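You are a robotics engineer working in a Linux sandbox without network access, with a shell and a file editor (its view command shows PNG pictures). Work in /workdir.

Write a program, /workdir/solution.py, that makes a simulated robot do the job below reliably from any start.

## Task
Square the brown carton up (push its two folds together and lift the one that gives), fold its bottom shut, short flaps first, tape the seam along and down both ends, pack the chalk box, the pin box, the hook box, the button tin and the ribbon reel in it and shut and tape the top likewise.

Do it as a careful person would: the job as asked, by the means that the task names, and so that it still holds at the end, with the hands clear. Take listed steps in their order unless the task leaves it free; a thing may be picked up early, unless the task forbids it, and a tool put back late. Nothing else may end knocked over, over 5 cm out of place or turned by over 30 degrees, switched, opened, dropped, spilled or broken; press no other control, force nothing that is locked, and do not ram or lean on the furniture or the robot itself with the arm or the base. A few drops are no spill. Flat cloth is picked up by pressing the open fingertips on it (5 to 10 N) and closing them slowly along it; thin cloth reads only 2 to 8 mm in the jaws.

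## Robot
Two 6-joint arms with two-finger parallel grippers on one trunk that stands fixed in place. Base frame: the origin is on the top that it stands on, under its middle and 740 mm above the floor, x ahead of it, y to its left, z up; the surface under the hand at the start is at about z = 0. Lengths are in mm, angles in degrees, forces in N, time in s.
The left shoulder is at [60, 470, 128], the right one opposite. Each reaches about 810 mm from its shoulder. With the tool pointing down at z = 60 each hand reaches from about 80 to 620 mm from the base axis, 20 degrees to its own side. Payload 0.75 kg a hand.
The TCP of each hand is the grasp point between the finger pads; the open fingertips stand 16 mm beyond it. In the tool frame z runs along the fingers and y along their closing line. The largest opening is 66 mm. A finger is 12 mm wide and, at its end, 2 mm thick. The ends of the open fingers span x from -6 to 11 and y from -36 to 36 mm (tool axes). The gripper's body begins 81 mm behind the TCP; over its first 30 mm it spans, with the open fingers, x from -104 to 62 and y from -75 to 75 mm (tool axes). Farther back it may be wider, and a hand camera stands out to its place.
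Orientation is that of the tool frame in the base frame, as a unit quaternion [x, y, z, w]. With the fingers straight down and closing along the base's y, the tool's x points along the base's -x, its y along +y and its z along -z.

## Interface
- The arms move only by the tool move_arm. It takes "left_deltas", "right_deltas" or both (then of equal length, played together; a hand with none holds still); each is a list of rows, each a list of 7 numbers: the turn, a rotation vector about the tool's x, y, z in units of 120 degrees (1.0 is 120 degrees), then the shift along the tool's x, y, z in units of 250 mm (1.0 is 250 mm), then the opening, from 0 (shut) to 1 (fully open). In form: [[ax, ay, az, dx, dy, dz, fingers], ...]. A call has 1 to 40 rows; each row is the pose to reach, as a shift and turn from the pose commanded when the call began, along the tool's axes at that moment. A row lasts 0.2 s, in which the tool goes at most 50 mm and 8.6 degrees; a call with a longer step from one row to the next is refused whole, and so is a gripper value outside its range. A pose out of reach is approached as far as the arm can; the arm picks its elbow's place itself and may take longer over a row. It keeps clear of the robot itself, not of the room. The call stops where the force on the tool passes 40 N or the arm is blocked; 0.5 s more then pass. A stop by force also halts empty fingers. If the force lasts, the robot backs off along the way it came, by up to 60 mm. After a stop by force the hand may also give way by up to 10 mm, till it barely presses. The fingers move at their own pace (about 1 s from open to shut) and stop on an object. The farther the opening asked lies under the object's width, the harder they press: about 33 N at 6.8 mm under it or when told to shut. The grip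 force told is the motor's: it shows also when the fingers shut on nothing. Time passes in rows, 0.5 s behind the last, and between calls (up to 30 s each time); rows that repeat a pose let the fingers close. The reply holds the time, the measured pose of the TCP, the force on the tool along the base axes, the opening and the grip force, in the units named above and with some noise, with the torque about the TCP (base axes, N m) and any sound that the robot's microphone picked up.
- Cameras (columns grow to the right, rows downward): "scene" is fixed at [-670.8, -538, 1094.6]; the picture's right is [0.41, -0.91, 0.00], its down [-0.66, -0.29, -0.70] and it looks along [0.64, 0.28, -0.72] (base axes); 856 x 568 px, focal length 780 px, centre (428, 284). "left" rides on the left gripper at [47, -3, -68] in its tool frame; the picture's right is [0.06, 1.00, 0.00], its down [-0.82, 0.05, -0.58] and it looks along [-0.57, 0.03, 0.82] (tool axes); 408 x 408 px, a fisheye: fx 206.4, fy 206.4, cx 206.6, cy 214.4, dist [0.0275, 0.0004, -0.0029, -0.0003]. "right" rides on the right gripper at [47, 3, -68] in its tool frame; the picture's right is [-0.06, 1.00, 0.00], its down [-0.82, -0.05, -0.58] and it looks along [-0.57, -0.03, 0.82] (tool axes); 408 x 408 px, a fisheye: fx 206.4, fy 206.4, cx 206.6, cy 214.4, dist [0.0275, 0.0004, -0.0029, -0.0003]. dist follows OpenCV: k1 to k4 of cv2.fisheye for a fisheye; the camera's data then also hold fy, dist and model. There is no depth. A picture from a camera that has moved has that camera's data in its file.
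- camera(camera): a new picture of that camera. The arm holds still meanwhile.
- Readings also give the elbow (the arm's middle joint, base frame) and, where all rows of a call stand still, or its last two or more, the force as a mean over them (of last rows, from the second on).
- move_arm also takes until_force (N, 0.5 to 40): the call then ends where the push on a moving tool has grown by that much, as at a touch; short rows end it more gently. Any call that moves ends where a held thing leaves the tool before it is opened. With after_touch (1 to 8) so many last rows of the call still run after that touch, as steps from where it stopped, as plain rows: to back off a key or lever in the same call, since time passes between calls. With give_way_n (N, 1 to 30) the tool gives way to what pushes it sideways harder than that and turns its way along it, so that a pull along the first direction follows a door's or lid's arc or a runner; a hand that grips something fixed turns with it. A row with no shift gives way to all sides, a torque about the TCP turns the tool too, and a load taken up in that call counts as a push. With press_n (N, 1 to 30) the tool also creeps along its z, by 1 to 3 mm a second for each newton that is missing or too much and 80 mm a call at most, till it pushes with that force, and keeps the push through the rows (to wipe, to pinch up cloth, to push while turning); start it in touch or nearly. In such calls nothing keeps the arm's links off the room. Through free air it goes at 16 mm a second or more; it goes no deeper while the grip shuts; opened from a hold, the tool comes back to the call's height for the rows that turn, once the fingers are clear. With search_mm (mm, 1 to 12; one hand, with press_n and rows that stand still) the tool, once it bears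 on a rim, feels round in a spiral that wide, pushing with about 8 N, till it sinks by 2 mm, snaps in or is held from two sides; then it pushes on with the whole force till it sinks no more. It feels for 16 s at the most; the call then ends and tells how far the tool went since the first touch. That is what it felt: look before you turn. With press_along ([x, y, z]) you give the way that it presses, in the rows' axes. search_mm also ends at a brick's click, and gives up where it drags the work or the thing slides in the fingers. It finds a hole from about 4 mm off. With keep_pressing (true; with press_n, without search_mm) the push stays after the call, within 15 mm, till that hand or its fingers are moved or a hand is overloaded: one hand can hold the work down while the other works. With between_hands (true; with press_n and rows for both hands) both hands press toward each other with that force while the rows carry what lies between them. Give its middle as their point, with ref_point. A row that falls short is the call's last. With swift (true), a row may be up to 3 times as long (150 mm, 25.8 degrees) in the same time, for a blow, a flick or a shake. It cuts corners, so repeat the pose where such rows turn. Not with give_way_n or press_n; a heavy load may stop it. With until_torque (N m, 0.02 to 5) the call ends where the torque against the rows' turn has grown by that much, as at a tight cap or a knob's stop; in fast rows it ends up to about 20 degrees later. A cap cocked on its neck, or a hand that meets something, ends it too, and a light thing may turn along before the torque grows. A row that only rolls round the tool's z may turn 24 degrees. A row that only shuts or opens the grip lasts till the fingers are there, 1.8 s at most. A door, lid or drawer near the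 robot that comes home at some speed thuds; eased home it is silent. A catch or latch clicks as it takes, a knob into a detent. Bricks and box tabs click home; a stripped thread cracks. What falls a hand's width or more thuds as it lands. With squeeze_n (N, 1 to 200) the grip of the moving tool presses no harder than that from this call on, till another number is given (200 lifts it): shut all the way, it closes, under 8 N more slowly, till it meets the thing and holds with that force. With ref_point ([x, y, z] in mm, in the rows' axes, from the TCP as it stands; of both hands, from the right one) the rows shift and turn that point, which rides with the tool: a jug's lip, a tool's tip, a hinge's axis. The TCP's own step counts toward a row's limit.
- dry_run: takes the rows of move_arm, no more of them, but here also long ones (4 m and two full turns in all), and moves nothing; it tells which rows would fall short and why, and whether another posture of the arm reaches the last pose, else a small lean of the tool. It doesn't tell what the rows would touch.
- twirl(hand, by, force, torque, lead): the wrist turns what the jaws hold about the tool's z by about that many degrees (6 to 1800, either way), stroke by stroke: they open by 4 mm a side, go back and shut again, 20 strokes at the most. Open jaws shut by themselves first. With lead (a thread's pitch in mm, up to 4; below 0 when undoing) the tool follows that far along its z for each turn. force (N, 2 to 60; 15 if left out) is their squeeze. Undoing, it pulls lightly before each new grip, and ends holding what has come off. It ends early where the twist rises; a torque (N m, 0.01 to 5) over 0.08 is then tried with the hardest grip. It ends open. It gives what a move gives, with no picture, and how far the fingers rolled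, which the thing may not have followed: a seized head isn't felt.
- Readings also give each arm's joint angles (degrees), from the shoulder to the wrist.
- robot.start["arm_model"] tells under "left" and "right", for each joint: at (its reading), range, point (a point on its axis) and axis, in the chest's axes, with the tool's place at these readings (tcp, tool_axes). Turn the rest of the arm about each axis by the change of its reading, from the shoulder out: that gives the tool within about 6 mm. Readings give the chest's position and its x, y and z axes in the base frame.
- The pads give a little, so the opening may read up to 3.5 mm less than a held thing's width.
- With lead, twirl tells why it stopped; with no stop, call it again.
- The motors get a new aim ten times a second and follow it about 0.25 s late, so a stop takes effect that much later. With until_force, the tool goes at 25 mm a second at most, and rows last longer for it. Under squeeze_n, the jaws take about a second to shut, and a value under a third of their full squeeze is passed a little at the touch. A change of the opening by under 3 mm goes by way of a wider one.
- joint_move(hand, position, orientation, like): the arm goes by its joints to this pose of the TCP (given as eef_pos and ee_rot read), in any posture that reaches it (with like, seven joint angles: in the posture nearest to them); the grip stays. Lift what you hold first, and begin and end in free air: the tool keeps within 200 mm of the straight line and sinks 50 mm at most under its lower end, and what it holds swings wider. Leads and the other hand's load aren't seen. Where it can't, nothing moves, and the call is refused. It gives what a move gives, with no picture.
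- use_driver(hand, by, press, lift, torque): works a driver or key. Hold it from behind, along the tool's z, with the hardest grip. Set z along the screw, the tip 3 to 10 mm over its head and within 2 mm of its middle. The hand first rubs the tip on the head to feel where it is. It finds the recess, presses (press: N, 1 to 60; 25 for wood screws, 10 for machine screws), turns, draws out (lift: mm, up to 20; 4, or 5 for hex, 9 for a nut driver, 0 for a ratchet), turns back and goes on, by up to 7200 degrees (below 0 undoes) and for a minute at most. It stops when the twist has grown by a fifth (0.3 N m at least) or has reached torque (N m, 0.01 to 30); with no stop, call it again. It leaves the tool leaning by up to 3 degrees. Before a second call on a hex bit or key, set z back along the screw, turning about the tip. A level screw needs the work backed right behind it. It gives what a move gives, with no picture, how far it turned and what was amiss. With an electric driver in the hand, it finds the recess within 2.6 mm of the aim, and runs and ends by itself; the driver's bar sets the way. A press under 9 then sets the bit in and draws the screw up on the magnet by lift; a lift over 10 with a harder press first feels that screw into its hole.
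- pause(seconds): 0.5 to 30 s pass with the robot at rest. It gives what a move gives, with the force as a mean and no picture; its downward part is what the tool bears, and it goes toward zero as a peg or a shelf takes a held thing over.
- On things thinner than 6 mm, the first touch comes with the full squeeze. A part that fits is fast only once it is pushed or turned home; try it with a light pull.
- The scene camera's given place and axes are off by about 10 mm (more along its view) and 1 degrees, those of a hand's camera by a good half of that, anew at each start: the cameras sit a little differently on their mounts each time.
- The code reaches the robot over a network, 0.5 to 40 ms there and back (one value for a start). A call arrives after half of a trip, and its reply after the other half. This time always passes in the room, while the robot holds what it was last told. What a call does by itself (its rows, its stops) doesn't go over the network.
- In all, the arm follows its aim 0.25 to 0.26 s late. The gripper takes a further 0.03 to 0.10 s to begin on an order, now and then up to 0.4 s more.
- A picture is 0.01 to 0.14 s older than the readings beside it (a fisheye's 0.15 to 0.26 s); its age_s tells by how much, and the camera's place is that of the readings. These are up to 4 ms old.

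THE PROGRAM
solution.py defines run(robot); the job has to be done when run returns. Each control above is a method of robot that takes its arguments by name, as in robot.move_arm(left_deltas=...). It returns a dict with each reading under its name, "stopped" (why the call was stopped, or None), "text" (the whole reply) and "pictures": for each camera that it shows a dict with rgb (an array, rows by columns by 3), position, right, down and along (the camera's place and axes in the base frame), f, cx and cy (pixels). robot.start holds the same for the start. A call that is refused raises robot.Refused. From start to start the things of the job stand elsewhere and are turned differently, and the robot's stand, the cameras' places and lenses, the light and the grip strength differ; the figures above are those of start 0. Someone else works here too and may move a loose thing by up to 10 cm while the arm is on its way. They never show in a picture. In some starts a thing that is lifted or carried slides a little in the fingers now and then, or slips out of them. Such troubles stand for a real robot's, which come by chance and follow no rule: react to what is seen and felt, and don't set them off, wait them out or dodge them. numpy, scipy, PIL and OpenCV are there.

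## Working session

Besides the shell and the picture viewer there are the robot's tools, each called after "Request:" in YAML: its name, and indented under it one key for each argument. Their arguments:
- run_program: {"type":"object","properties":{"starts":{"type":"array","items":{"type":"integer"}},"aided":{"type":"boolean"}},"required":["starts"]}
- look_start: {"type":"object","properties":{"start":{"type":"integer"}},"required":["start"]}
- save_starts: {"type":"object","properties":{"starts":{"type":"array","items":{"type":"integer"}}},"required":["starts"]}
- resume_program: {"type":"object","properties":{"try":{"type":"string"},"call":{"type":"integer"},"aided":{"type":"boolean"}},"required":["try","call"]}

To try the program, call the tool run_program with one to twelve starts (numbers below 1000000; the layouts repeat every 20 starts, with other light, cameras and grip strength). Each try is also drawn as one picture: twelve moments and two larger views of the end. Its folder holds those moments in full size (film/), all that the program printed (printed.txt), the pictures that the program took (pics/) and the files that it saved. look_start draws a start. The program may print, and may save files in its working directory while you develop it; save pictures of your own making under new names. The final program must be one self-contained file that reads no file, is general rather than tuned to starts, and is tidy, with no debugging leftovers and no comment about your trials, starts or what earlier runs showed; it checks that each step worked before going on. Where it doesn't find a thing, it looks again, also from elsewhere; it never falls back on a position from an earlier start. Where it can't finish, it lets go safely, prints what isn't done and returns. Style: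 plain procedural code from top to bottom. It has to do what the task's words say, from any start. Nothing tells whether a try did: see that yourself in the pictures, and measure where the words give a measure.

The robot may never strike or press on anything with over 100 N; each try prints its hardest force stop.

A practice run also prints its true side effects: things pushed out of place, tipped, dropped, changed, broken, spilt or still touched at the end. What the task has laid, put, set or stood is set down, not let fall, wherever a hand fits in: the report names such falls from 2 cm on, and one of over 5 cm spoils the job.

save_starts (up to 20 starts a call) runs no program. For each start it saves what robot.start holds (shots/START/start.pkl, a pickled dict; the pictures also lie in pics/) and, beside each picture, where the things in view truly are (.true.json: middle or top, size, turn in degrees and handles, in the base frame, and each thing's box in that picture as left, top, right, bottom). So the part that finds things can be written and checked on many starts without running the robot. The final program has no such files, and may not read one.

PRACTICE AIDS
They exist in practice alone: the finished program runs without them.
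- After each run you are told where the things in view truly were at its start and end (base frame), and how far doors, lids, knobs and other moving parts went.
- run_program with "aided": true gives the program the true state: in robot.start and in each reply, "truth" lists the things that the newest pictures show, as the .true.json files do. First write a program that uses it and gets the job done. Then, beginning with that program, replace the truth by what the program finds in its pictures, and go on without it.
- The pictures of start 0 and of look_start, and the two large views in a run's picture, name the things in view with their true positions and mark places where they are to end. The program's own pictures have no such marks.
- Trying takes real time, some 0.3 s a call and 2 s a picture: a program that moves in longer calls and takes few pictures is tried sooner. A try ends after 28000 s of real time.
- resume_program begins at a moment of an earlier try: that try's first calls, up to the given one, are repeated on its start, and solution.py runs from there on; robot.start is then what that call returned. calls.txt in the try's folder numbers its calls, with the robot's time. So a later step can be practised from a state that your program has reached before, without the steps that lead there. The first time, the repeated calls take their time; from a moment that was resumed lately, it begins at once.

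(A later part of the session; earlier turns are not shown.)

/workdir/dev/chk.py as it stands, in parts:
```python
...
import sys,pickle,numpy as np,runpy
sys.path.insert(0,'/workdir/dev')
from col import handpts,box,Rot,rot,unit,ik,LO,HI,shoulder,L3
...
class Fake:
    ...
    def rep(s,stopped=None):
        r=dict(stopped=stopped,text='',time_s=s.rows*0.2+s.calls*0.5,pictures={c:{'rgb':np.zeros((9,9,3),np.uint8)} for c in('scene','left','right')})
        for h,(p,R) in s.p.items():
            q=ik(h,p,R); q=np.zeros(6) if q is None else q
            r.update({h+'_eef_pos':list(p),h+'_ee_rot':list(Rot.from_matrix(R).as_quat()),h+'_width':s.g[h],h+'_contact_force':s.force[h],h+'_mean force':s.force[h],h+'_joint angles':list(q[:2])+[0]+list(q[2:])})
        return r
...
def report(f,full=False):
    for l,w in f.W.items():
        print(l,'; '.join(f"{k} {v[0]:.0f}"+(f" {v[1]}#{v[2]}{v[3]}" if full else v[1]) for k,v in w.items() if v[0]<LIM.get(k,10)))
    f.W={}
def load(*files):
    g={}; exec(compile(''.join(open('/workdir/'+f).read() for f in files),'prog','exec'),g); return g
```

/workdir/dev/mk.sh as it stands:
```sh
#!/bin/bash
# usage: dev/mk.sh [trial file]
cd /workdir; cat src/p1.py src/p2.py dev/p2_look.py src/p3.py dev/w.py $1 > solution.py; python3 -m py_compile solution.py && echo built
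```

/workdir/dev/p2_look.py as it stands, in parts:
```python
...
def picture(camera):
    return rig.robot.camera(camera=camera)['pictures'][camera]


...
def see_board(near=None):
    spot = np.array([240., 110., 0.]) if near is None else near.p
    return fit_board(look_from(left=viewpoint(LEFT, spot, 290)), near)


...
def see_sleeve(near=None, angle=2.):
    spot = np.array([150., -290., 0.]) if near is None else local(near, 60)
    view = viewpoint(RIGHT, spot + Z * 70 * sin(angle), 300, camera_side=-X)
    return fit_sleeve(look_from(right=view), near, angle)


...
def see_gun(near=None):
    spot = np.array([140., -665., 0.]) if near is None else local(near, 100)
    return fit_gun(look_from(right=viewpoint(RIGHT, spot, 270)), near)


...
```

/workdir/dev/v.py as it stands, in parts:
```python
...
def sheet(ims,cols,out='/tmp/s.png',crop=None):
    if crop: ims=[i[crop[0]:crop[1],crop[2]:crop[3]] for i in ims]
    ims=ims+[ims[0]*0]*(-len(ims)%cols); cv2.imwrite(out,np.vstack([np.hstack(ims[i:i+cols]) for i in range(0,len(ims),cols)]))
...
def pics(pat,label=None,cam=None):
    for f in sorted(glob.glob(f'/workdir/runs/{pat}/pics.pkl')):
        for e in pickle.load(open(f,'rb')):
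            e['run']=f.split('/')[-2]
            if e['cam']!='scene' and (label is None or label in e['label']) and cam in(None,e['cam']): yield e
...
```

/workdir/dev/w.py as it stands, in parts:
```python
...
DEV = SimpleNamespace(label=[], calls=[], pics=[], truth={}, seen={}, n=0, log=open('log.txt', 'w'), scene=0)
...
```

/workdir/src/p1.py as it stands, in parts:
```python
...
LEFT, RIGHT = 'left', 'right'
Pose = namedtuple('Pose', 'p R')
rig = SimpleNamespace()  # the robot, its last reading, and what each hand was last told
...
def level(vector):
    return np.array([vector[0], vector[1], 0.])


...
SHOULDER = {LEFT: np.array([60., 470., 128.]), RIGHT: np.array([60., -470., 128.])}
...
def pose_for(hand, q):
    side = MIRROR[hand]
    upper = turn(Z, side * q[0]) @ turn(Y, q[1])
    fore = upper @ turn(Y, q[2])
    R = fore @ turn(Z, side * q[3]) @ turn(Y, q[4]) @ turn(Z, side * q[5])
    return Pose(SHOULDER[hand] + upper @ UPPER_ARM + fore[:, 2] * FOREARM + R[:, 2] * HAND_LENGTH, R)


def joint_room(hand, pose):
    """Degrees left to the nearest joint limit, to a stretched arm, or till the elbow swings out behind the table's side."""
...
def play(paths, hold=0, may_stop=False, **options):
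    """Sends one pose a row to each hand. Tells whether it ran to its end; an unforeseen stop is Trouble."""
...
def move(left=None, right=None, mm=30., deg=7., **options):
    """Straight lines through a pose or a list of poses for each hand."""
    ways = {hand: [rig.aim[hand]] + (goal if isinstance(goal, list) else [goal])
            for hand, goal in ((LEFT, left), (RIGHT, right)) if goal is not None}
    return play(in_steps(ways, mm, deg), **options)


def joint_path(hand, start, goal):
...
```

```bash
cd /workdir; cat > /tmp/a.py <<'EOF'
import sys; sys.path.insert(0,'/workdir/dev')
import chk,numpy as np
g=chk.load('src/p1.py'); f=chk.Fake(); g['connect'](f); globals().update(g)
SURVEY=[(15,0,70,0,105,0),(20,-10,75,25,100,45),(35,5,55,-20,115,-40),(50,-10,80,0,90,0),(45,15,50,20,120,70),(55,-5,70,-30,100,-70),
 (35,-15,95,0,60,0),(30,-15,90,40,70,60),(55,-10,90,-40,65,-30),(60,10,60,10,112,-40),(40,10,60,0,120,140),(30,0,65,0,122,0),(5,5,60,35,110,20),(-10,-20,90,30,95,40),(-25,-20,85,0,110,-30),(0,-30,100,-20,90,-30)]
for v in SURVEY:
    P={h:pose_for(h,v) for h in SHOULDER}; c=P[LEFT].R@[-0.57,0,0.82]; e=P[LEFT].p+P[LEFT].R@[47,0,-68]
    print(v,np.round(P[LEFT].p),np.round(e-c*e[2]/c[2]),round(joint_room(LEFT,P[LEFT])))
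    f.label=str(v); play({h:joint_path(h,rig.aim[h],P[h]) for h in P})
chk.report(f,True); print(f.rep()['time_s'])
EOF
python3 /tmp/a.py; python3 - <<'EOF'
import sys; sys.path.insert(0,'/workdir/dev')
import pickle
for s in range(20):
    d=pickle.load(open(f'/workdir/shots/{s}/start.pkl','rb')); print(s,d['left_eef_pos'],d['right_eef_pos'])
EOF
```

```text
(15, 0, 70, 0, 105, 0) [407. 377. 332.] [674. 305.   0.] 21
(20, -10, 75, 25, 100, 45) [335. 281. 384.] [635. 170.   0.] 21
(35, 5, 55, -20, 115, -40) [388. 316. 382.] [583. 164.   0.] 11
(50, -10, 80, 0, 90, 0) [290. 196. 349.] [ 608. -183.    0.] 13
(45, 15, 50, 20, 120, 70) [291. 155. 340.] [393. 167.   0.] 6
(55, -5, 70, -30, 100, -70) [339. 243. 390.] [441.  63.   0.] 20
(35, -15, 95, 0, 60, 0) [391. 238. 332.] [1394. -464.    0.] 12
(30, -15, 90, 40, 70, 60) [323. 179. 390.] [687. -68.   0.] 14
(55, -10, 90, -40, 65, -30) [390. 201. 364.] [ 889. -332.    0.] 12
(60, 10, 60, 10, 112, -40) [225. 120. 319.] [ 116. -127.    0.] 14
(40, 10, 60, 0, 120, 140) [335. 240. 319.] [246. 523.   0.] 6
(30, 0, 65, 0, 122, 0) [326. 316. 357.] [489. 222.   0.] 4
(5, 5, 60, 35, 110, 20) [410. 331. 380.] [699.  99.  -0.] 16
(-10, -20, 90, 30, 95, 40) [351. 420. 365.] [679. 423.   0.] 31
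(-25, -20, 85, 0, 110, -30) [280. 573. 358.] [573. 563.  -0.] 16
(0, -30, 100, -20, 90, -30) [308. 538. 344.] [713. 545.   0.] 27
(15, 0, 70, 0, 105, 0) 
(20, -10, 75, 25, 100, 45) 
(35, 5, 55, -20, 115, -40) 
(50, -10, 80, 0, 90, 0) 
(45, 15, 50, 20, 120, 70) q6 6 l#5[291, 155, 340]
(55, -5, 70, -30, 100, -70) q6 7 l#6[293, 158, 339]
(35, -15, 95, 0, 60, 0) 
(30, -15, 90, 40, 70, 60) 
(55, -10, 90, -40, 65, -30) 
(60, 10, 60, 10, 112, -40) 
(40, 10, 60, 0, 120, 140) q6 6 l#11[335, 240, 319]
(30, 0, 65, 0, 122, 0) q6 4 l#12[326, 316, 357]
(5, 5, 60, 35, 110, 20) q6 5 l#13[336, 316, 356]
(-10, -20, 90, 30, 95, 40) 
(-25, -20, 85, 0, 110, -30) 
(0, -30, 100, -20, 90, -30) 
49.6
0 [395.3, 470.8, 224.5] [299.2, -452.9, 230.5]
1 [396.4, 470.8, 286.0] [294.8, -331.4, 292.0]
2 [288.1, -1.7, 205.2] [281.4, -388.1, 321.2]
3 [395.6, 469.4, 203.4] [309.9, -464.8, 317.8]
4 [288.4, -13.8, 204.5] [289.3, -351.4, 255.2]
5 [396.3, 470.2, 252.1] [285.8, -439.1, 257.2]
6 [396.0, 470.8, 225.7] [350.0, -447.7, 231.5]
7 [288.7, -10.3, 205.7] [359.9, -396.9, 293.0]
8 [288.4, 0.6, 205.0] [323.0, -265.9, 300.1]
9 [349.4, 48.3, 206.4] [344.2, -285.4, 290.2]
10 [395.1, 470.1, 203.2] [281.5, -369.4, 336.6]
11 [351.1, 28.8, 205.8] [344.7, -294.3, 242.7]
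12 [288.1, 8.9, 205.4] [316.4, -351.9, 253.3]
13 [288.3, -0.6, 204.5] [267.9, -399.5, 336.3]
14 [288.1, -9.1, 204.5] [313.3, -421.7, 337.0]
15 [394.8, 469.5, 203.2] [311.9, -342.2, 321.7]
16 [287.7, -13.0, 206.0] [317.2, -357.1, 247.3]
17 [288.2, -8.4, 205.1] [384.4, -403.2, 291.6]
18 [346.6, 64.2, 227.6] [393.2, -372.5, 269.7]
19 [287.2, -0.9, 205.2] [329.3, -363.8, 242.8]
```

```bash
cd /workdir; cat > dev/t.py <<'EOF'
SURVEY=[(15,0,70,0,105,0),(20,-10,75,25,100,45),(35,5,55,-20,115,-40),(50,-10,80,0,90,0),(45,15,50,20,120,70),(55,-5,70,-30,100,-70),
 (35,-15,95,0,75,0),(30,-15,90,40,70,60),(55,-10,90,-40,65,-30),(60,10,60,10,112,-40),(40,10,60,0,120,140),(30,0,65,0,120,0),(5,5,60,35,110,20),(-10,-20,90,30,95,40),(-25,-20,85,0,110,-30),(0,-30,100,-20,90,-30)]
def trial():
    move(**{h:Pose(level(rig.aim[h].p)+Z*345,rig.aim[h].R) for h in SHOULDER})
    DEV.label.append('cal')
    for q in SURVEY:
        play({h:joint_path(h,rig.aim[h],pose_for(h,q)) for h in SHOULDER},hold=2)
        picture(LEFT); picture(RIGHT)
    DEV.label.pop()
    see_board(); see_sleeve(); 
    try: see_gun()
    except KeyError: pass
EOF
dev/mk.sh dev/t.py
```

```text
built
```

Request:
run_program:
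  starts: [7,0,23,32,38,45]
  aided: true

```text
start 7: the program ran to its end; ended at 74 s after 55 calls; force stops 0; side effects: none; picture: runs/056_start7/film.png
truly, at the start (base frame, mm): brown carton middle [68.0, -226.0, 2.0], turned -111.0 degrees; chalk box middle [256.0, 164.0, 26.0], turned -105.0 degrees; brown carton inside top [31.0, -212.0, 79.0], turned -111.0 degrees; pin box middle [125.0, 6.0, 23.0], turned -98.0 degrees; hook box middle [144.0, 104.0, 25.0], turned -102.0 degrees; button tin middle [220.0, -18.0, 26.0], turned -101.0 degrees; ribbon reel middle [240.0, 72.0, 26.0], turned -111.0 degrees; carton leaflet middle [402.0, -312.0, 133.0], turned -85.0 degrees; trimmings board middle [191.0, 83.0, 6.0], turned -101.0 degrees; brown carton left top flap middle [156.0, -221.0, 8.0], turned to 0.0 degrees (shut 90.0, open 0.0); brown carton left wall middle [81.0, -193.0, 8.0], turned to 2.0 degrees (shut 90.0, open 0.0); brown carton front top flap middle [147.0, -255.0, 2.0], turned to 0.0 degrees (shut 90.0, open 0.0); green t-shirt middle [583.0, 54.0, 29.0]; brown carton left bottom flap middle [6.0, -165.0, 8.0], turned to 0.0 degrees (shut 90.0, open 0.0); brown carton back top flap middle [94.0, -395.0, 11.0], turned to 0.0 degrees (shut 90.0, open 0.0); brown carton front bottom flap middle [-10.0, -196.0, 2.0], turned to 0.0 degrees (shut 90.0, open 0.0)
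truly, at the end (base frame, mm): brown carton middle [68.0, -226.0, 2.0], turned -111.0 degrees; chalk box middle [256.0, 164.0, 26.0], turned -105.0 degrees; brown carton inside top [31.0, -212.0, 79.0], turned -111.0 degrees; pin box middle [125.0, 6.0, 23.0], turned -98.0 degrees; hook box middle [144.0, 104.0, 25.0], turned -102.0 degrees; button tin middle [220.0, -18.0, 26.0], turned -101.0 degrees; ribbon reel middle [240.0, 72.0, 26.0], turned -111.0 degrees; red tape gun middle [93.0, -637.0, 29.0], turned 3.0 degrees; trimmings board middle [191.0, 83.0, 6.0], turned -101.0 degrees; brown carton back top flap middle [94.0, -395.0, 11.0], turned to 0.0 degrees (shut 90.0, open 0.0); brown carton back wall middle [16.0, -366.0, 11.0], turned to 178.0 degrees (shut 90.0, open 0.0); purple shorts middle [414.0, 334.0, 22.0]; brown carton back bottom flap middle [-63.0, -336.0, 11.0], turned to 0.0 degrees (shut 90.0, open 0.0); green t-shirt middle [583.0, 54.0, 29.0]; brown carton left wall middle [81.0, -193.0, 8.0], turned to 2.0 degrees (shut 90.0, open 0.0); brown carton left top flap middle [156.0, -221.0, 8.0], turned to 0.0 degrees (shut 90.0, open 0.0)
truly, parts that move: brown carton left top flap turns from 90 (shut) to 0 (open) degrees: 0 at the start, 0 to 0 on the way, 0 at the end; brown carton left wall turns from 90 (shut) to 0 (open) degrees: 2 at the start, 2 to 2 on the way, 2 at the end; brown carton front top flap turns from 90 (shut) to 0 (open) degrees: 0 at the start, 0 to 0 on the way, 0 at the end; brown carton left bottom flap turns from 90 (shut) to 0 (open) degrees: 0 at the start, 0 to 0 on the way, 0 at the end; brown carton back top flap turns from 90 (shut) to 0 (open) degrees: 0 at the start, 0 to 0 on the way, 0 at the end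; brown carton front bottom flap turns from 90 (shut) to 0 (open) degrees: 0 at the start, 0 to 0 on the way, 0 at the end; brown carton back wall turns from 90 (shut) to 0 (open) degrees: 178 at the start, 178 to 178 on the way, 178 at the end; brown carton right top flap turns from 90 (shut) to 0 (open) degrees: -0 at the start, -0 to -0 on the way, -0 at the end
  !1  None left hand out of reach, approached as far as the arm can: row 1 (row 1: the arm is stretched; short by 20.0 mm and 0.0 degrees)

start 0: the program ran to its end; ended at 56 s after 44 calls; force stops 1, the hardest at 43 N; side effects: none; picture: runs/056_start0/film.png
truly, at the start (base frame, mm): chalk box middle [176.0, -107.0, 26.0], turned 96.0 degrees; brown carton inside top [117.0, -301.0, 79.0], turned -89.0 degrees; pin box middle [241.0, 87.0, 23.0], turned 104.0 degrees; hook box middle [258.0, -11.0, 25.0], turned 100.0 degrees; button tin middle [143.0, 76.0, 26.0], turned 100.0 degrees; ribbon reel middle [157.0, -15.0, 26.0], turned 90.0 degrees; brown carton back top flap middle [244.0, -448.0, 11.0], turned to 0.0 degrees (shut 90.0, open 0.0); brown carton back wall middle [160.0, -450.0, 11.0], turned to 178.0 degrees (shut 90.0, open 0.0); carton leaflet middle [502.0, -362.0, 133.0], turned -103.0 degrees; purple shorts middle [465.0, 284.0, 22.0]; brown carton front top flap middle [240.0, -298.0, 2.0], turned to 0.0 degrees (shut 90.0, open 0.0); red tape gun middle [179.0, -627.0, 29.0], turned 2.0 degrees; brown carton left top flap middle [236.0, -263.0, 8.0], turned to 0.0 degrees (shut 90.0, open 0.0); brown carton back bottom flap middle [76.0, -452.0, 11.0], turned to 0.0 degrees (shut 90.0, open 0.0); brown carton left wall middle [156.0, -265.0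, 8.0], turned to 2.0 degrees (shut 90.0, open 0.0); brown carton front bottom flap middle [73.0, -302.0, 2.0], turned to 0.0 degrees (shut 90.0, open 0.0)
truly, at the end (base frame, mm): chalk box middle [176.0, -107.0, 26.0], turned 96.0 degrees; brown carton inside top [117.0, -301.0, 79.0], turned -89.0 degrees; pin box middle [241.0, 87.0, 23.0], turned 104.0 degrees; hook box middle [258.0, -11.0, 25.0], turned 100.0 degrees; button tin middle [143.0, 76.0, 26.0], turned 100.0 degrees; ribbon reel middle [157.0, -15.0, 26.0], turned 90.0 degrees; red tape gun middle [179.0, -627.0, 29.0], turned 2.0 degrees; brown carton back top flap middle [244.0, -448.0, 11.0], turned to 0.0 degrees (shut 90.0, open 0.0); carton leaflet middle [502.0, -362.0, 133.0], turned -103.0 degrees; brown carton back wall middle [160.0, -450.0, 11.0], turned to 178.0 degrees (shut 90.0, open 0.0); brown carton back bottom flap middle [76.0, -452.0, 11.0], turned to 0.0 degrees (shut 90.0, open 0.0); purple shorts middle [465.0, 284.0, 22.0]; brown carton front top flap middle [240.0, -298.0, 2.0], turned to 0.0 degrees (shut 90.0, open 0.0); brown carton left top flap middle [236.0, -263.0, 8.0], turned to 0.0 degrees (shut 90.0, open 0.0)
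truly, parts that move: brown carton back top flap turns from 90 (shut) to 0 (open) degrees: 0 at the start, 0 to 0 on the way, 0 at the end; brown carton back wall turns from 90 (shut) to 0 (open) degrees: 178 at the start, 178 to 178 on the way, 178 at the end; brown carton front top flap turns from 90 (shut) to 0 (open) degrees: 0 at the start, 0 to 0 on the way, 0 at the end; brown carton left top flap turns from 90 (shut) to 0 (open) degrees: 0 at the start, 0 to 0 on the way, 0 at the end; brown carton back bottom flap turns from 90 (shut) to 0 (open) degrees: 0 at the start, 0 to 0 on the way, 0 at the end; brown carton left wall turns from 90 (shut) to 0 (open) degrees: 2 at the start, 2 to 2 on the way, 2 at the end; brown carton front bottom flap turns from 90 (shut) to 0 (open) degrees: 0 at the start, 0 to 0 on the way, 0 at the end; brown carton left bottom flap turns from 90 (shut) to 0 (open) degrees: 0 at the start, 0 to 0 on the way, 0 at the end
  !44 cal stopped in row 9 (left hand): the force on the tool passed its limit at 43 N (the readings are from after the stop); the commanded pose is now the measured one 
Traceback (most recent call last):
  File "solution.py", line 1282, in run
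    if 'trial' in globals(): connect(Spy(robot)); trial()
                                                  ~~~~~^^
  File "solution.py", line 1293, in trial
    play({h:joint_path(h,rig.aim[h],pose_for(h,q)) for h in SHOULDER},hold=2)
    ~~~~^^^^^^^^^^^^^^^^^^^^^^^^^^^^^^^^^^^^^^^^^^^^^^^^^^^^^^^^^^^^^^^^^^^^^
  File "solution.py", line 189, in play
    raise Trouble('the arm was stopped: ' + stopped)
<run_path>.Trouble: the arm was stopped: stopped in row 9 (left hand): the force on the tool passed its limit at 43 N (the readings are from after the stop); the commanded pose is now the measured one

start 23: the program ran to its end; ended at 56 s after 44 calls; force stops 1, the hardest at 50 N; side effects: none; picture: runs/056_start23/film.png
truly, at the start (base frame, mm): brown carton middle [117.0, -283.0, 2.0], turned -83.0 degrees; chalk box middle [257.0, 81.0, 26.0], turned -102.0 degrees; brown carton inside top [78.0, -288.0, 79.0], turned -83.0 degrees; pin box middle [133.0, -83.0, 23.0], turned -95.0 degrees; hook box middle [148.0, 16.0, 25.0], turned -99.0 degrees; button tin middle [229.0, -103.0, 26.0], turned -98.0 degrees; ribbon reel middle [245.0, -12.0, 26.0], turned -108.0 degrees; purple shorts middle [465.0, 284.0, 22.0]; carton leaflet middle [455.0, -359.0, 133.0], turned -93.0 degrees; brown carton front top flap middle [201.0, -273.0, 2.0], turned to 0.0 degrees (shut 90.0, open 0.0); brown carton left top flap middle [193.0, -239.0, 8.0], turned to 0.0 degrees (shut 90.0, open 0.0); brown carton back top flap middle [219.0, -422.0, 11.0], turned to 0.0 degrees (shut 90.0, open 0.0); brown carton left wall middle [113.0, -248.0, 8.0], turned to 2.0 degrees (shut 90.0, open 0.0); brown carton back wall middle [135.0, -432.0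, 11.0], turned to 178.0 degrees (shut 90.0, open 0.0); brown carton left bottom flap middle [34.0, -258.0, 8.0], turned to 0.0 degrees (shut 90.0, open 0.0); brown carton front bottom flap middle [34.0, -293.0, 2.0], turned to 0.0 degrees (shut 90.0, open 0.0)
truly, at the end (base frame, mm): brown carton middle [117.0, -283.0, 2.0], turned -83.0 degrees; chalk box middle [257.0, 81.0, 26.0], turned -102.0 degrees; brown carton inside top [78.0, -288.0, 79.0], turned -83.0 degrees; pin box middle [133.0, -83.0, 23.0], turned -95.0 degrees; hook box middle [148.0, 16.0, 25.0], turned -99.0 degrees; button tin middle [229.0, -103.0, 26.0], turned -98.0 degrees; ribbon reel middle [245.0, -12.0, 26.0], turned -108.0 degrees; carton leaflet middle [455.0, -359.0, 133.0], turned -93.0 degrees; red tape gun middle [144.0, -651.0, 29.0], turned 13.0 degrees; brown carton back top flap middle [219.0, -422.0, 11.0], turned to 0.0 degrees (shut 90.0, open 0.0); brown carton back wall middle [135.0, -432.0, 11.0], turned to 178.0 degrees (shut 90.0, open 0.0); purple shorts middle [465.0, 284.0, 22.0]; brown carton back bottom flap middle [52.0, -442.0, 11.0], turned to 0.0 degrees (shut 90.0, open 0.0)
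truly, parts that move: brown carton front top flap turns from 90 (shut) to 0 (open) degrees: 0 at the start, 0 to 0 on the way, 0 at the end; brown carton left top flap turns from 90 (shut) to 0 (open) degrees: 0 at the start, 0 to 0 on the way, 0 at the end; brown carton back top flap turns from 90 (shut) to 0 (open) degrees: 0 at the start, 0 to 0 on the way, 0 at the end; brown carton left wall turns from 90 (shut) to 0 (open) degrees: 2 at the start, 2 to 2 on the way, 2 at the end; brown carton back wall turns from 90 (shut) to 0 (open) degrees: 178 at the start, 178 to 178 on the way, 178 at the end; brown carton left bottom flap turns from 90 (shut) to 0 (open) degrees: 0 at the start, 0 to 0 on the way, 0 at the end; brown carton front bottom flap turns from 90 (shut) to 0 (open) degrees: 0 at the start, 0 to 0 on the way, 0 at the end; brown carton back bottom flap turns from 90 (shut) to 0 (open) degrees: 0 at the start, 0 to 0 on the way, 0 at the end
  !44 cal stopped in row 10 (left hand): the force on the tool passed its limit at 50 N (the readings are from after the stop); the commanded pose is now the measured one 
Traceback (most recent call last):
  File "solution.py", line 1282, in run
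    if 'trial' in globals(): connect(Spy(robot)); trial()
                                                  ~~~~~^^
  File "solution.py", line 1293, in trial
    play({h:joint_path(h,rig.aim[h],pose_for(h,q)) for h in SHOULDER},hold=2)
    ~~~~^^^^^^^^^^^^^^^^^^^^^^^^^^^^^^^^^^^^^^^^^^^^^^^^^^^^^^^^^^^^^^^^^^^^^
  File "solution.py", line 189, in play
    raise Trouble('the arm was stopped: ' + stopped)
<run_path>.Trouble: the arm was stopped: stopped in row 10 (left hand): the force on the tool passed its limit at 50 N (the readings are from after the stop); the commanded pose is now the measured one

start 32: the program ran to its end; ended at 57 s after 44 calls; force stops 1, the hardest at 52 N; side effects: none; picture: runs/056_start32/film.png
truly, at the start (base frame, mm): brown carton middle [135.0, -227.0, 2.0], turned -98.0 degrees; chalk box middle [272.0, 204.0, 26.0], turned -102.0 degrees; brown carton inside top [96.0, -221.0, 79.0], turned -98.0 degrees; pin box middle [150.0, 39.0, 23.0], turned -95.0 degrees; hook box middle [164.0, 138.0, 25.0], turned -99.0 degrees; button tin middle [246.0, 20.0, 26.0], turned -98.0 degrees; ribbon reel middle [261.0, 110.0, 26.0], turned -108.0 degrees; trimmings board middle [212.0, 119.0, 6.0], turned -98.0 degrees; carton leaflet middle [484.0, -352.0, 133.0], turned -79.0 degrees; brown carton left top flap middle [219.0, -203.0, 8.0], turned to 0.0 degrees (shut 90.0, open 0.0); brown carton front top flap middle [218.0, -239.0, 2.0], turned to 0.0 degrees (shut 90.0, open 0.0); brown carton left wall middle [140.0, -192.0, 8.0], turned to 2.0 degrees (shut 90.0, open 0.0); brown carton back top flap middle [196.0, -387.0, 11.0], turned to 0.0 degrees (shut 90.0, open 0.0); brown carton left bottom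 flap middle [61.0, -180.0, 8.0], turned to 0.0 degrees (shut 90.0, open 0.0); brown carton back wall middle [113.0, -375.0, 11.0], turned to 178.0 degrees (shut 90.0, open 0.0); brown carton front bottom flap middle [52.0, -214.0, 2.0], turned to 0.0 degrees (shut 90.0, open 0.0)
truly, at the end (base frame, mm): brown carton middle [135.0, -227.0, 2.0], turned -98.0 degrees; chalk box middle [272.0, 204.0, 26.0], turned -102.0 degrees; brown carton inside top [96.0, -221.0, 79.0], turned -98.0 degrees; pin box middle [150.0, 39.0, 23.0], turned -95.0 degrees; hook box middle [164.0, 138.0, 25.0], turned -99.0 degrees; button tin middle [246.0, 20.0, 26.0], turned -98.0 degrees; ribbon reel middle [261.0, 110.0, 26.0], turned -108.0 degrees; carton leaflet middle [484.0, -352.0, 133.0], turned -79.0 degrees; red tape gun middle [129.0, -664.0, 29.0], turned -1.0 degrees; brown carton right top flap middle [187.0, -421.0, 4.0], turned to -0.0 degrees (shut 90.0, open 0.0); brown carton back top flap middle [196.0, -387.0, 11.0], turned to 0.0 degrees (shut 90.0, open 0.0); brown carton back wall middle [113.0, -375.0, 11.0], turned to 178.0 degrees (shut 90.0, open 0.0); purple shorts middle [465.0, 284.0, 22.0]; brown carton front top flap middle [218.0, -239.0, 2.0], turned to 0.0 degrees (shut 90.0, open 0.0); brown carton back bottom flap middle [30.0, -363.0, 11.0], turned to 0.0 degrees (shut 90.0, open 0.0)
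truly, parts that move: brown carton left top flap turns from 90 (shut) to 0 (open) degrees: 0 at the start, 0 to 0 on the way, 0 at the end; brown carton front top flap turns from 90 (shut) to 0 (open) degrees: 0 at the start, 0 to 0 on the way, 0 at the end; brown carton left wall turns from 90 (shut) to 0 (open) degrees: 2 at the start, 2 to 2 on the way, 2 at the end; brown carton back top flap turns from 90 (shut) to 0 (open) degrees: 0 at the start, 0 to 0 on the way, 0 at the end; brown carton left bottom flap turns from 90 (shut) to 0 (open) degrees: 0 at the start, 0 to 0 on the way, 0 at the end; brown carton back wall turns from 90 (shut) to 0 (open) degrees: 178 at the start, 178 to 178 on the way, 178 at the end; brown carton front bottom flap turns from 90 (shut) to 0 (open) degrees: 0 at the start, 0 to 0 on the way, 0 at the end; brown carton back bottom flap turns from 90 (shut) to 0 (open) degrees: 0 at the start, 0 to 0 on the way, 0 at the end
  !1  None left hand out of reach, approached as far as the arm can: row 1 (row 1: the arm is stretched; short by 15.0 mm and 0.0 degrees)
  !44 cal stopped in row 10 (left hand): the force on the tool passed its limit at 52 N (the readings are from after the stop); the commanded pose is now the measured one 
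Traceback (most recent call last):
  File "solution.py", line 1282, in run
    if 'trial' in globals(): connect(Spy(robot)); trial()
                                                  ~~~~~^^
  File "solution.py", line 1293, in trial
    play({h:joint_path(h,rig.aim[h],pose_for(h,q)) for h in SHOULDER},hold=2)
    ~~~~^^^^^^^^^^^^^^^^^^^^^^^^^^^^^^^^^^^^^^^^^^^^^^^^^^^^^^^^^^^^^^^^^^^^^
  File "solution.py", line 189, in play
    raise Trouble('the arm was stopped: ' + stopped)
<run_path>.Trouble: the arm was stopped: stopped in row 10 (left hand): the force on the tool passed its limit at 52 N (the readings are from after the stop); the commanded pose is now the measured one

start 38: the program ran to its end; ended at 57 s after 44 calls; force stops 1, the hardest at 45 N; side effects: none; picture: runs/056_start38/film.png
truly, at the start (base frame, mm): brown carton middle [186.0, -181.0, 2.0], turned -107.0 degrees; chalk box middle [356.0, 6.0, 26.0], turned 175.0 degrees; brown carton inside top [148.0, -169.0, 79.0], turned -107.0 degrees; pin box middle [178.0, 109.0, 23.0], turned -178.0 degrees; hook box middle [278.0, 107.0, 25.0], turned 178.0 degrees; button tin middle [170.0, 12.0, 26.0], turned 178.0 degrees; ribbon reel middle [262.0, 7.0, 26.0], turned 168.0 degrees; trimmings board middle [265.0, 57.0, 6.0], turned 178.0 degrees; brown carton left top flap middle [273.0, -170.0, 8.0], turned to 0.0 degrees (shut 90.0, open 0.0); brown carton left wall middle [196.0, -147.0, 8.0], turned to 2.0 degrees (shut 90.0, open 0.0); brown carton front top flap middle [266.0, -205.0, 2.0], turned to 0.0 degrees (shut 90.0, open 0.0); carton leaflet middle [502.0, -334.0, 133.0], turned -93.0 degrees; green t-shirt middle [633.0, 4.0, 29.0]; purple shorts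 middle [465.0, 284.0, 22.0]; brown carton back top flap middle [223.0, -349.0, 11.0], turned to 0.0 degrees (shut 90.0, open 0.0); brown carton left bottom flap middle [120.0, -124.0, 8.0], turned to 0.0 degrees (shut 90.0, open 0.0)
truly, at the end (base frame, mm): brown carton middle [186.0, -181.0, 2.0], turned -107.0 degrees; chalk box middle [356.0, 6.0, 26.0], turned 175.0 degrees; brown carton inside top [148.0, -169.0, 79.0], turned -107.0 degrees; pin box middle [178.0, 109.0, 23.0], turned -178.0 degrees; hook box middle [278.0, 107.0, 25.0], turned 178.0 degrees; button tin middle [170.0, 12.0, 26.0], turned 178.0 degrees; ribbon reel middle [262.0, 7.0, 26.0], turned 168.0 degrees; red tape gun middle [178.0, -632.0, 29.0], turned 12.0 degrees; carton leaflet middle [502.0, -334.0, 133.0], turned -93.0 degrees; brown carton right top flap middle [209.0, -381.0, 4.0], turned to -0.0 degrees (shut 90.0, open 0.0); brown carton back top flap middle [223.0, -349.0, 11.0], turned to 0.0 degrees (shut 90.0, open 0.0); purple shorts middle [465.0, 284.0, 22.0]; brown carton back wall middle [143.0, -324.0, 11.0], turned to 178.0 degrees (shut 90.0, open 0.0)
truly, parts that move: brown carton left top flap turns from 90 (shut) to 0 (open) degrees: 0 at the start, 0 to 0 on the way, 0 at the end; brown carton left wall turns from 90 (shut) to 0 (open) degrees: 2 at the start, 2 to 2 on the way, 2 at the end; brown carton front top flap turns from 90 (shut) to 0 (open) degrees: 0 at the start, 0 to 0 on the way, 0 at the end; brown carton back top flap turns from 90 (shut) to 0 (open) degrees: 0 at the start, 0 to 0 on the way, 0 at the end; brown carton left bottom flap turns from 90 (shut) to 0 (open) degrees: 0 at the start, 0 to 0 on the way, 0 at the end; brown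 carton back wall turns from 90 (shut) to 0 (open) degrees: 178 at the start, 178 to 178 on the way, 178 at the end; brown carton front bottom flap turns from 90 (shut) to 0 (open) degrees: 0 at the start, 0 to 0 on the way, 0 at the end; brown carton back bottom flap turns from 90 (shut) to 0 (open) degrees: 0 at the start, 0 to 0 on the way, 0 at the end
  !1  None left hand out of reach, approached as far as the arm can: row 1 (row 1: the arm is stretched; short by 26.0 mm and 0.0 degrees)
  !44 cal stopped in row 9 (left hand): the force on the tool passed its limit at 45 N (the readings are from after the stop); the commanded pose is now the measured one 
Traceback (most recent call last):
  File "solution.py", line 1282, in run
    if 'trial' in globals(): connect(Spy(robot)); trial()
                                                  ~~~~~^^
  File "solution.py", line 1293, in trial
    play({h:joint_path(h,rig.aim[h],pose_for(h,q)) for h in SHOULDER},hold=2)
    ~~~~^^^^^^^^^^^^^^^^^^^^^^^^^^^^^^^^^^^^^^^^^^^^^^^^^^^^^^^^^^^^^^^^^^^^^
  File "solution.py", line 189, in play
    raise Trouble('the arm was stopped: ' + stopped)
<run_path>.Trouble: the arm was stopped: stopped in row 9 (left hand): the force on the tool passed its limit at 45 N (the readings are from after the stop); the commanded pose is now the measured one

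start 45: the program ran to its end; ended at 57 s after 44 calls; force stops 1, the hardest at 49 N; side effects: none; picture: runs/056_start45/film.png
truly, at the start (base frame, mm): brown carton middle [119.0, -258.0, 2.0], turned -66.0 degrees; chalk box middle [364.0, -40.0, 26.0], turned 179.0 degrees; brown carton inside top [83.0, -274.0, 79.0], turned -66.0 degrees; pin box middle [180.0, 50.0, 23.0], turned -174.0 degrees; hook box middle [280.0, 55.0, 25.0], turned -178.0 degrees; button tin middle [178.0, -48.0, 26.0], turned -178.0 degrees; ribbon reel middle [270.0, -46.0, 26.0], turned 172.0 degrees; trimmings board middle [270.0, 4.0, 6.0], turned -178.0 degrees; brown carton left top flap middle [178.0, -194.0, 8.0], turned to 0.0 degrees (shut 90.0, open 0.0); brown carton front top flap middle [196.0, -224.0, 2.0], turned to 0.0 degrees (shut 90.0, open 0.0); brown carton back top flap middle [257.0, -361.0, 11.0], turned to 0.0 degrees (shut 90.0, open 0.0); carton leaflet middle [475.0, -335.0, 133.0], turned -94.0 degrees; brown carton back wall middle [180.0, -395.0, 11.0], turned to 178.0 degrees (shut 90.0, open 0.0); brown carton left wall middle [105.0, -226.0, 8.0], turned to 2.0 degrees (shut 90.0, open 0.0); brown carton back bottom flap middle [104.0, -429.0, 11.0], turned to 0.0 degrees (shut 90.0, open 0.0); purple shorts middle [464.0, 284.0, 22.0]
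truly, at the end (base frame, mm): brown carton middle [119.0, -258.0, 2.0], turned -66.0 degrees; chalk box middle [364.0, -40.0, 26.0], turned 179.0 degrees; pin box middle [180.0, 50.0, 23.0], turned -174.0 degrees; hook box middle [280.0, 55.0, 25.0], turned -178.0 degrees; button tin middle [178.0, -48.0, 26.0], turned -178.0 degrees; ribbon reel middle [270.0, -46.0, 26.0], turned 172.0 degrees; carton leaflet middle [475.0, -335.0, 133.0], turned -94.0 degrees; red tape gun middle [170.0, -683.0, 29.0], turned -18.0 degrees; brown carton back top flap middle [257.0, -361.0, 11.0], turned to 0.0 degrees (shut 90.0, open 0.0); brown carton back wall middle [180.0, -395.0, 11.0], turned to 178.0 degrees (shut 90.0, open 0.0); brown carton back bottom flap middle [104.0, -429.0, 11.0], turned to 0.0 degrees (shut 90.0, open 0.0); purple shorts middle [464.0, 284.0, 22.0]
truly, parts that move: brown carton left top flap turns from 90 (shut) to 0 (open) degrees: 0 at the start, 0 to 0 on the way, 0 at the end; brown carton front top flap turns from 90 (shut) to 0 (open) degrees: 0 at the start, 0 to 0 on the way, 0 at the end; brown carton back top flap turns from 90 (shut) to 0 (open) degrees: 0 at the start, 0 to 0 on the way, 0 at the end; brown carton back wall turns from 90 (shut) to 0 (open) degrees: 178 at the start, 178 to 178 on the way, 178 at the end; brown carton left wall turns from 90 (shut) to 0 (open) degrees: 2 at the start, 2 to 2 on the way, 2 at the end; brown carton back bottom flap turns from 90 (shut) to 0 (open) degrees: 0 at the start, 0 to 0 on the way, 0 at the end; brown carton front bottom flap turns from 90 (shut) to 0 (open) degrees: 0 at the start, 0 to 0 on the way, 0 at the end; brown carton right top flap turns from 90 (shut) to 0 (open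) degrees: -0 at the start, -0 to -0 on the way, -0 at the end
  !1  None left hand out of reach, approached as far as the arm can: row 1 (row 1: the arm is stretched; short by 10.0 mm and 0.0 degrees)
  !44 cal stopped in row 9 (left hand): the force on the tool passed its limit at 49 N (the readings are from after the stop); the commanded pose is now the measured one 
Traceback (most recent call last):
  File "solution.py", line 1282, in run
    if 'trial' in globals(): connect(Spy(robot)); trial()
                                                  ~~~~~^^
  File "solution.py", line 1293, in trial
    play({h:joint_path(h,rig.aim[h],pose_for(h,q)) for h in SHOULDER},hold=2)
    ~~~~^^^^^^^^^^^^^^^^^^^^^^^^^^^^^^^^^^^^^^^^^^^^^^^^^^^^^^^^^^^^^^^^^^^^^
  File "solution.py", line 189, in play
    raise Trouble('the arm was stopped: ' + stopped)
<run_path>.Trouble: the arm was stopped: stopped in row 9 (left hand): the force on the tool passed its limit at 49 N (the readings are from after the stop); the commanded pose is now the measured one
```

```bash
cd /workdir; python3 - <<'EOF'
import sys; sys.path.insert(0,'/workdir/dev')
from v import *
E=list(pics('056_start0','cal'))
sheet([cv2.resize(e['pic']['rgb'][:,:,::-1],None,fx=0.6,fy=0.6,interpolation=cv2.INTER_AREA) for e in E[0::2]+E[1::2]],7)
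EOF
```

```text
(no output)
```

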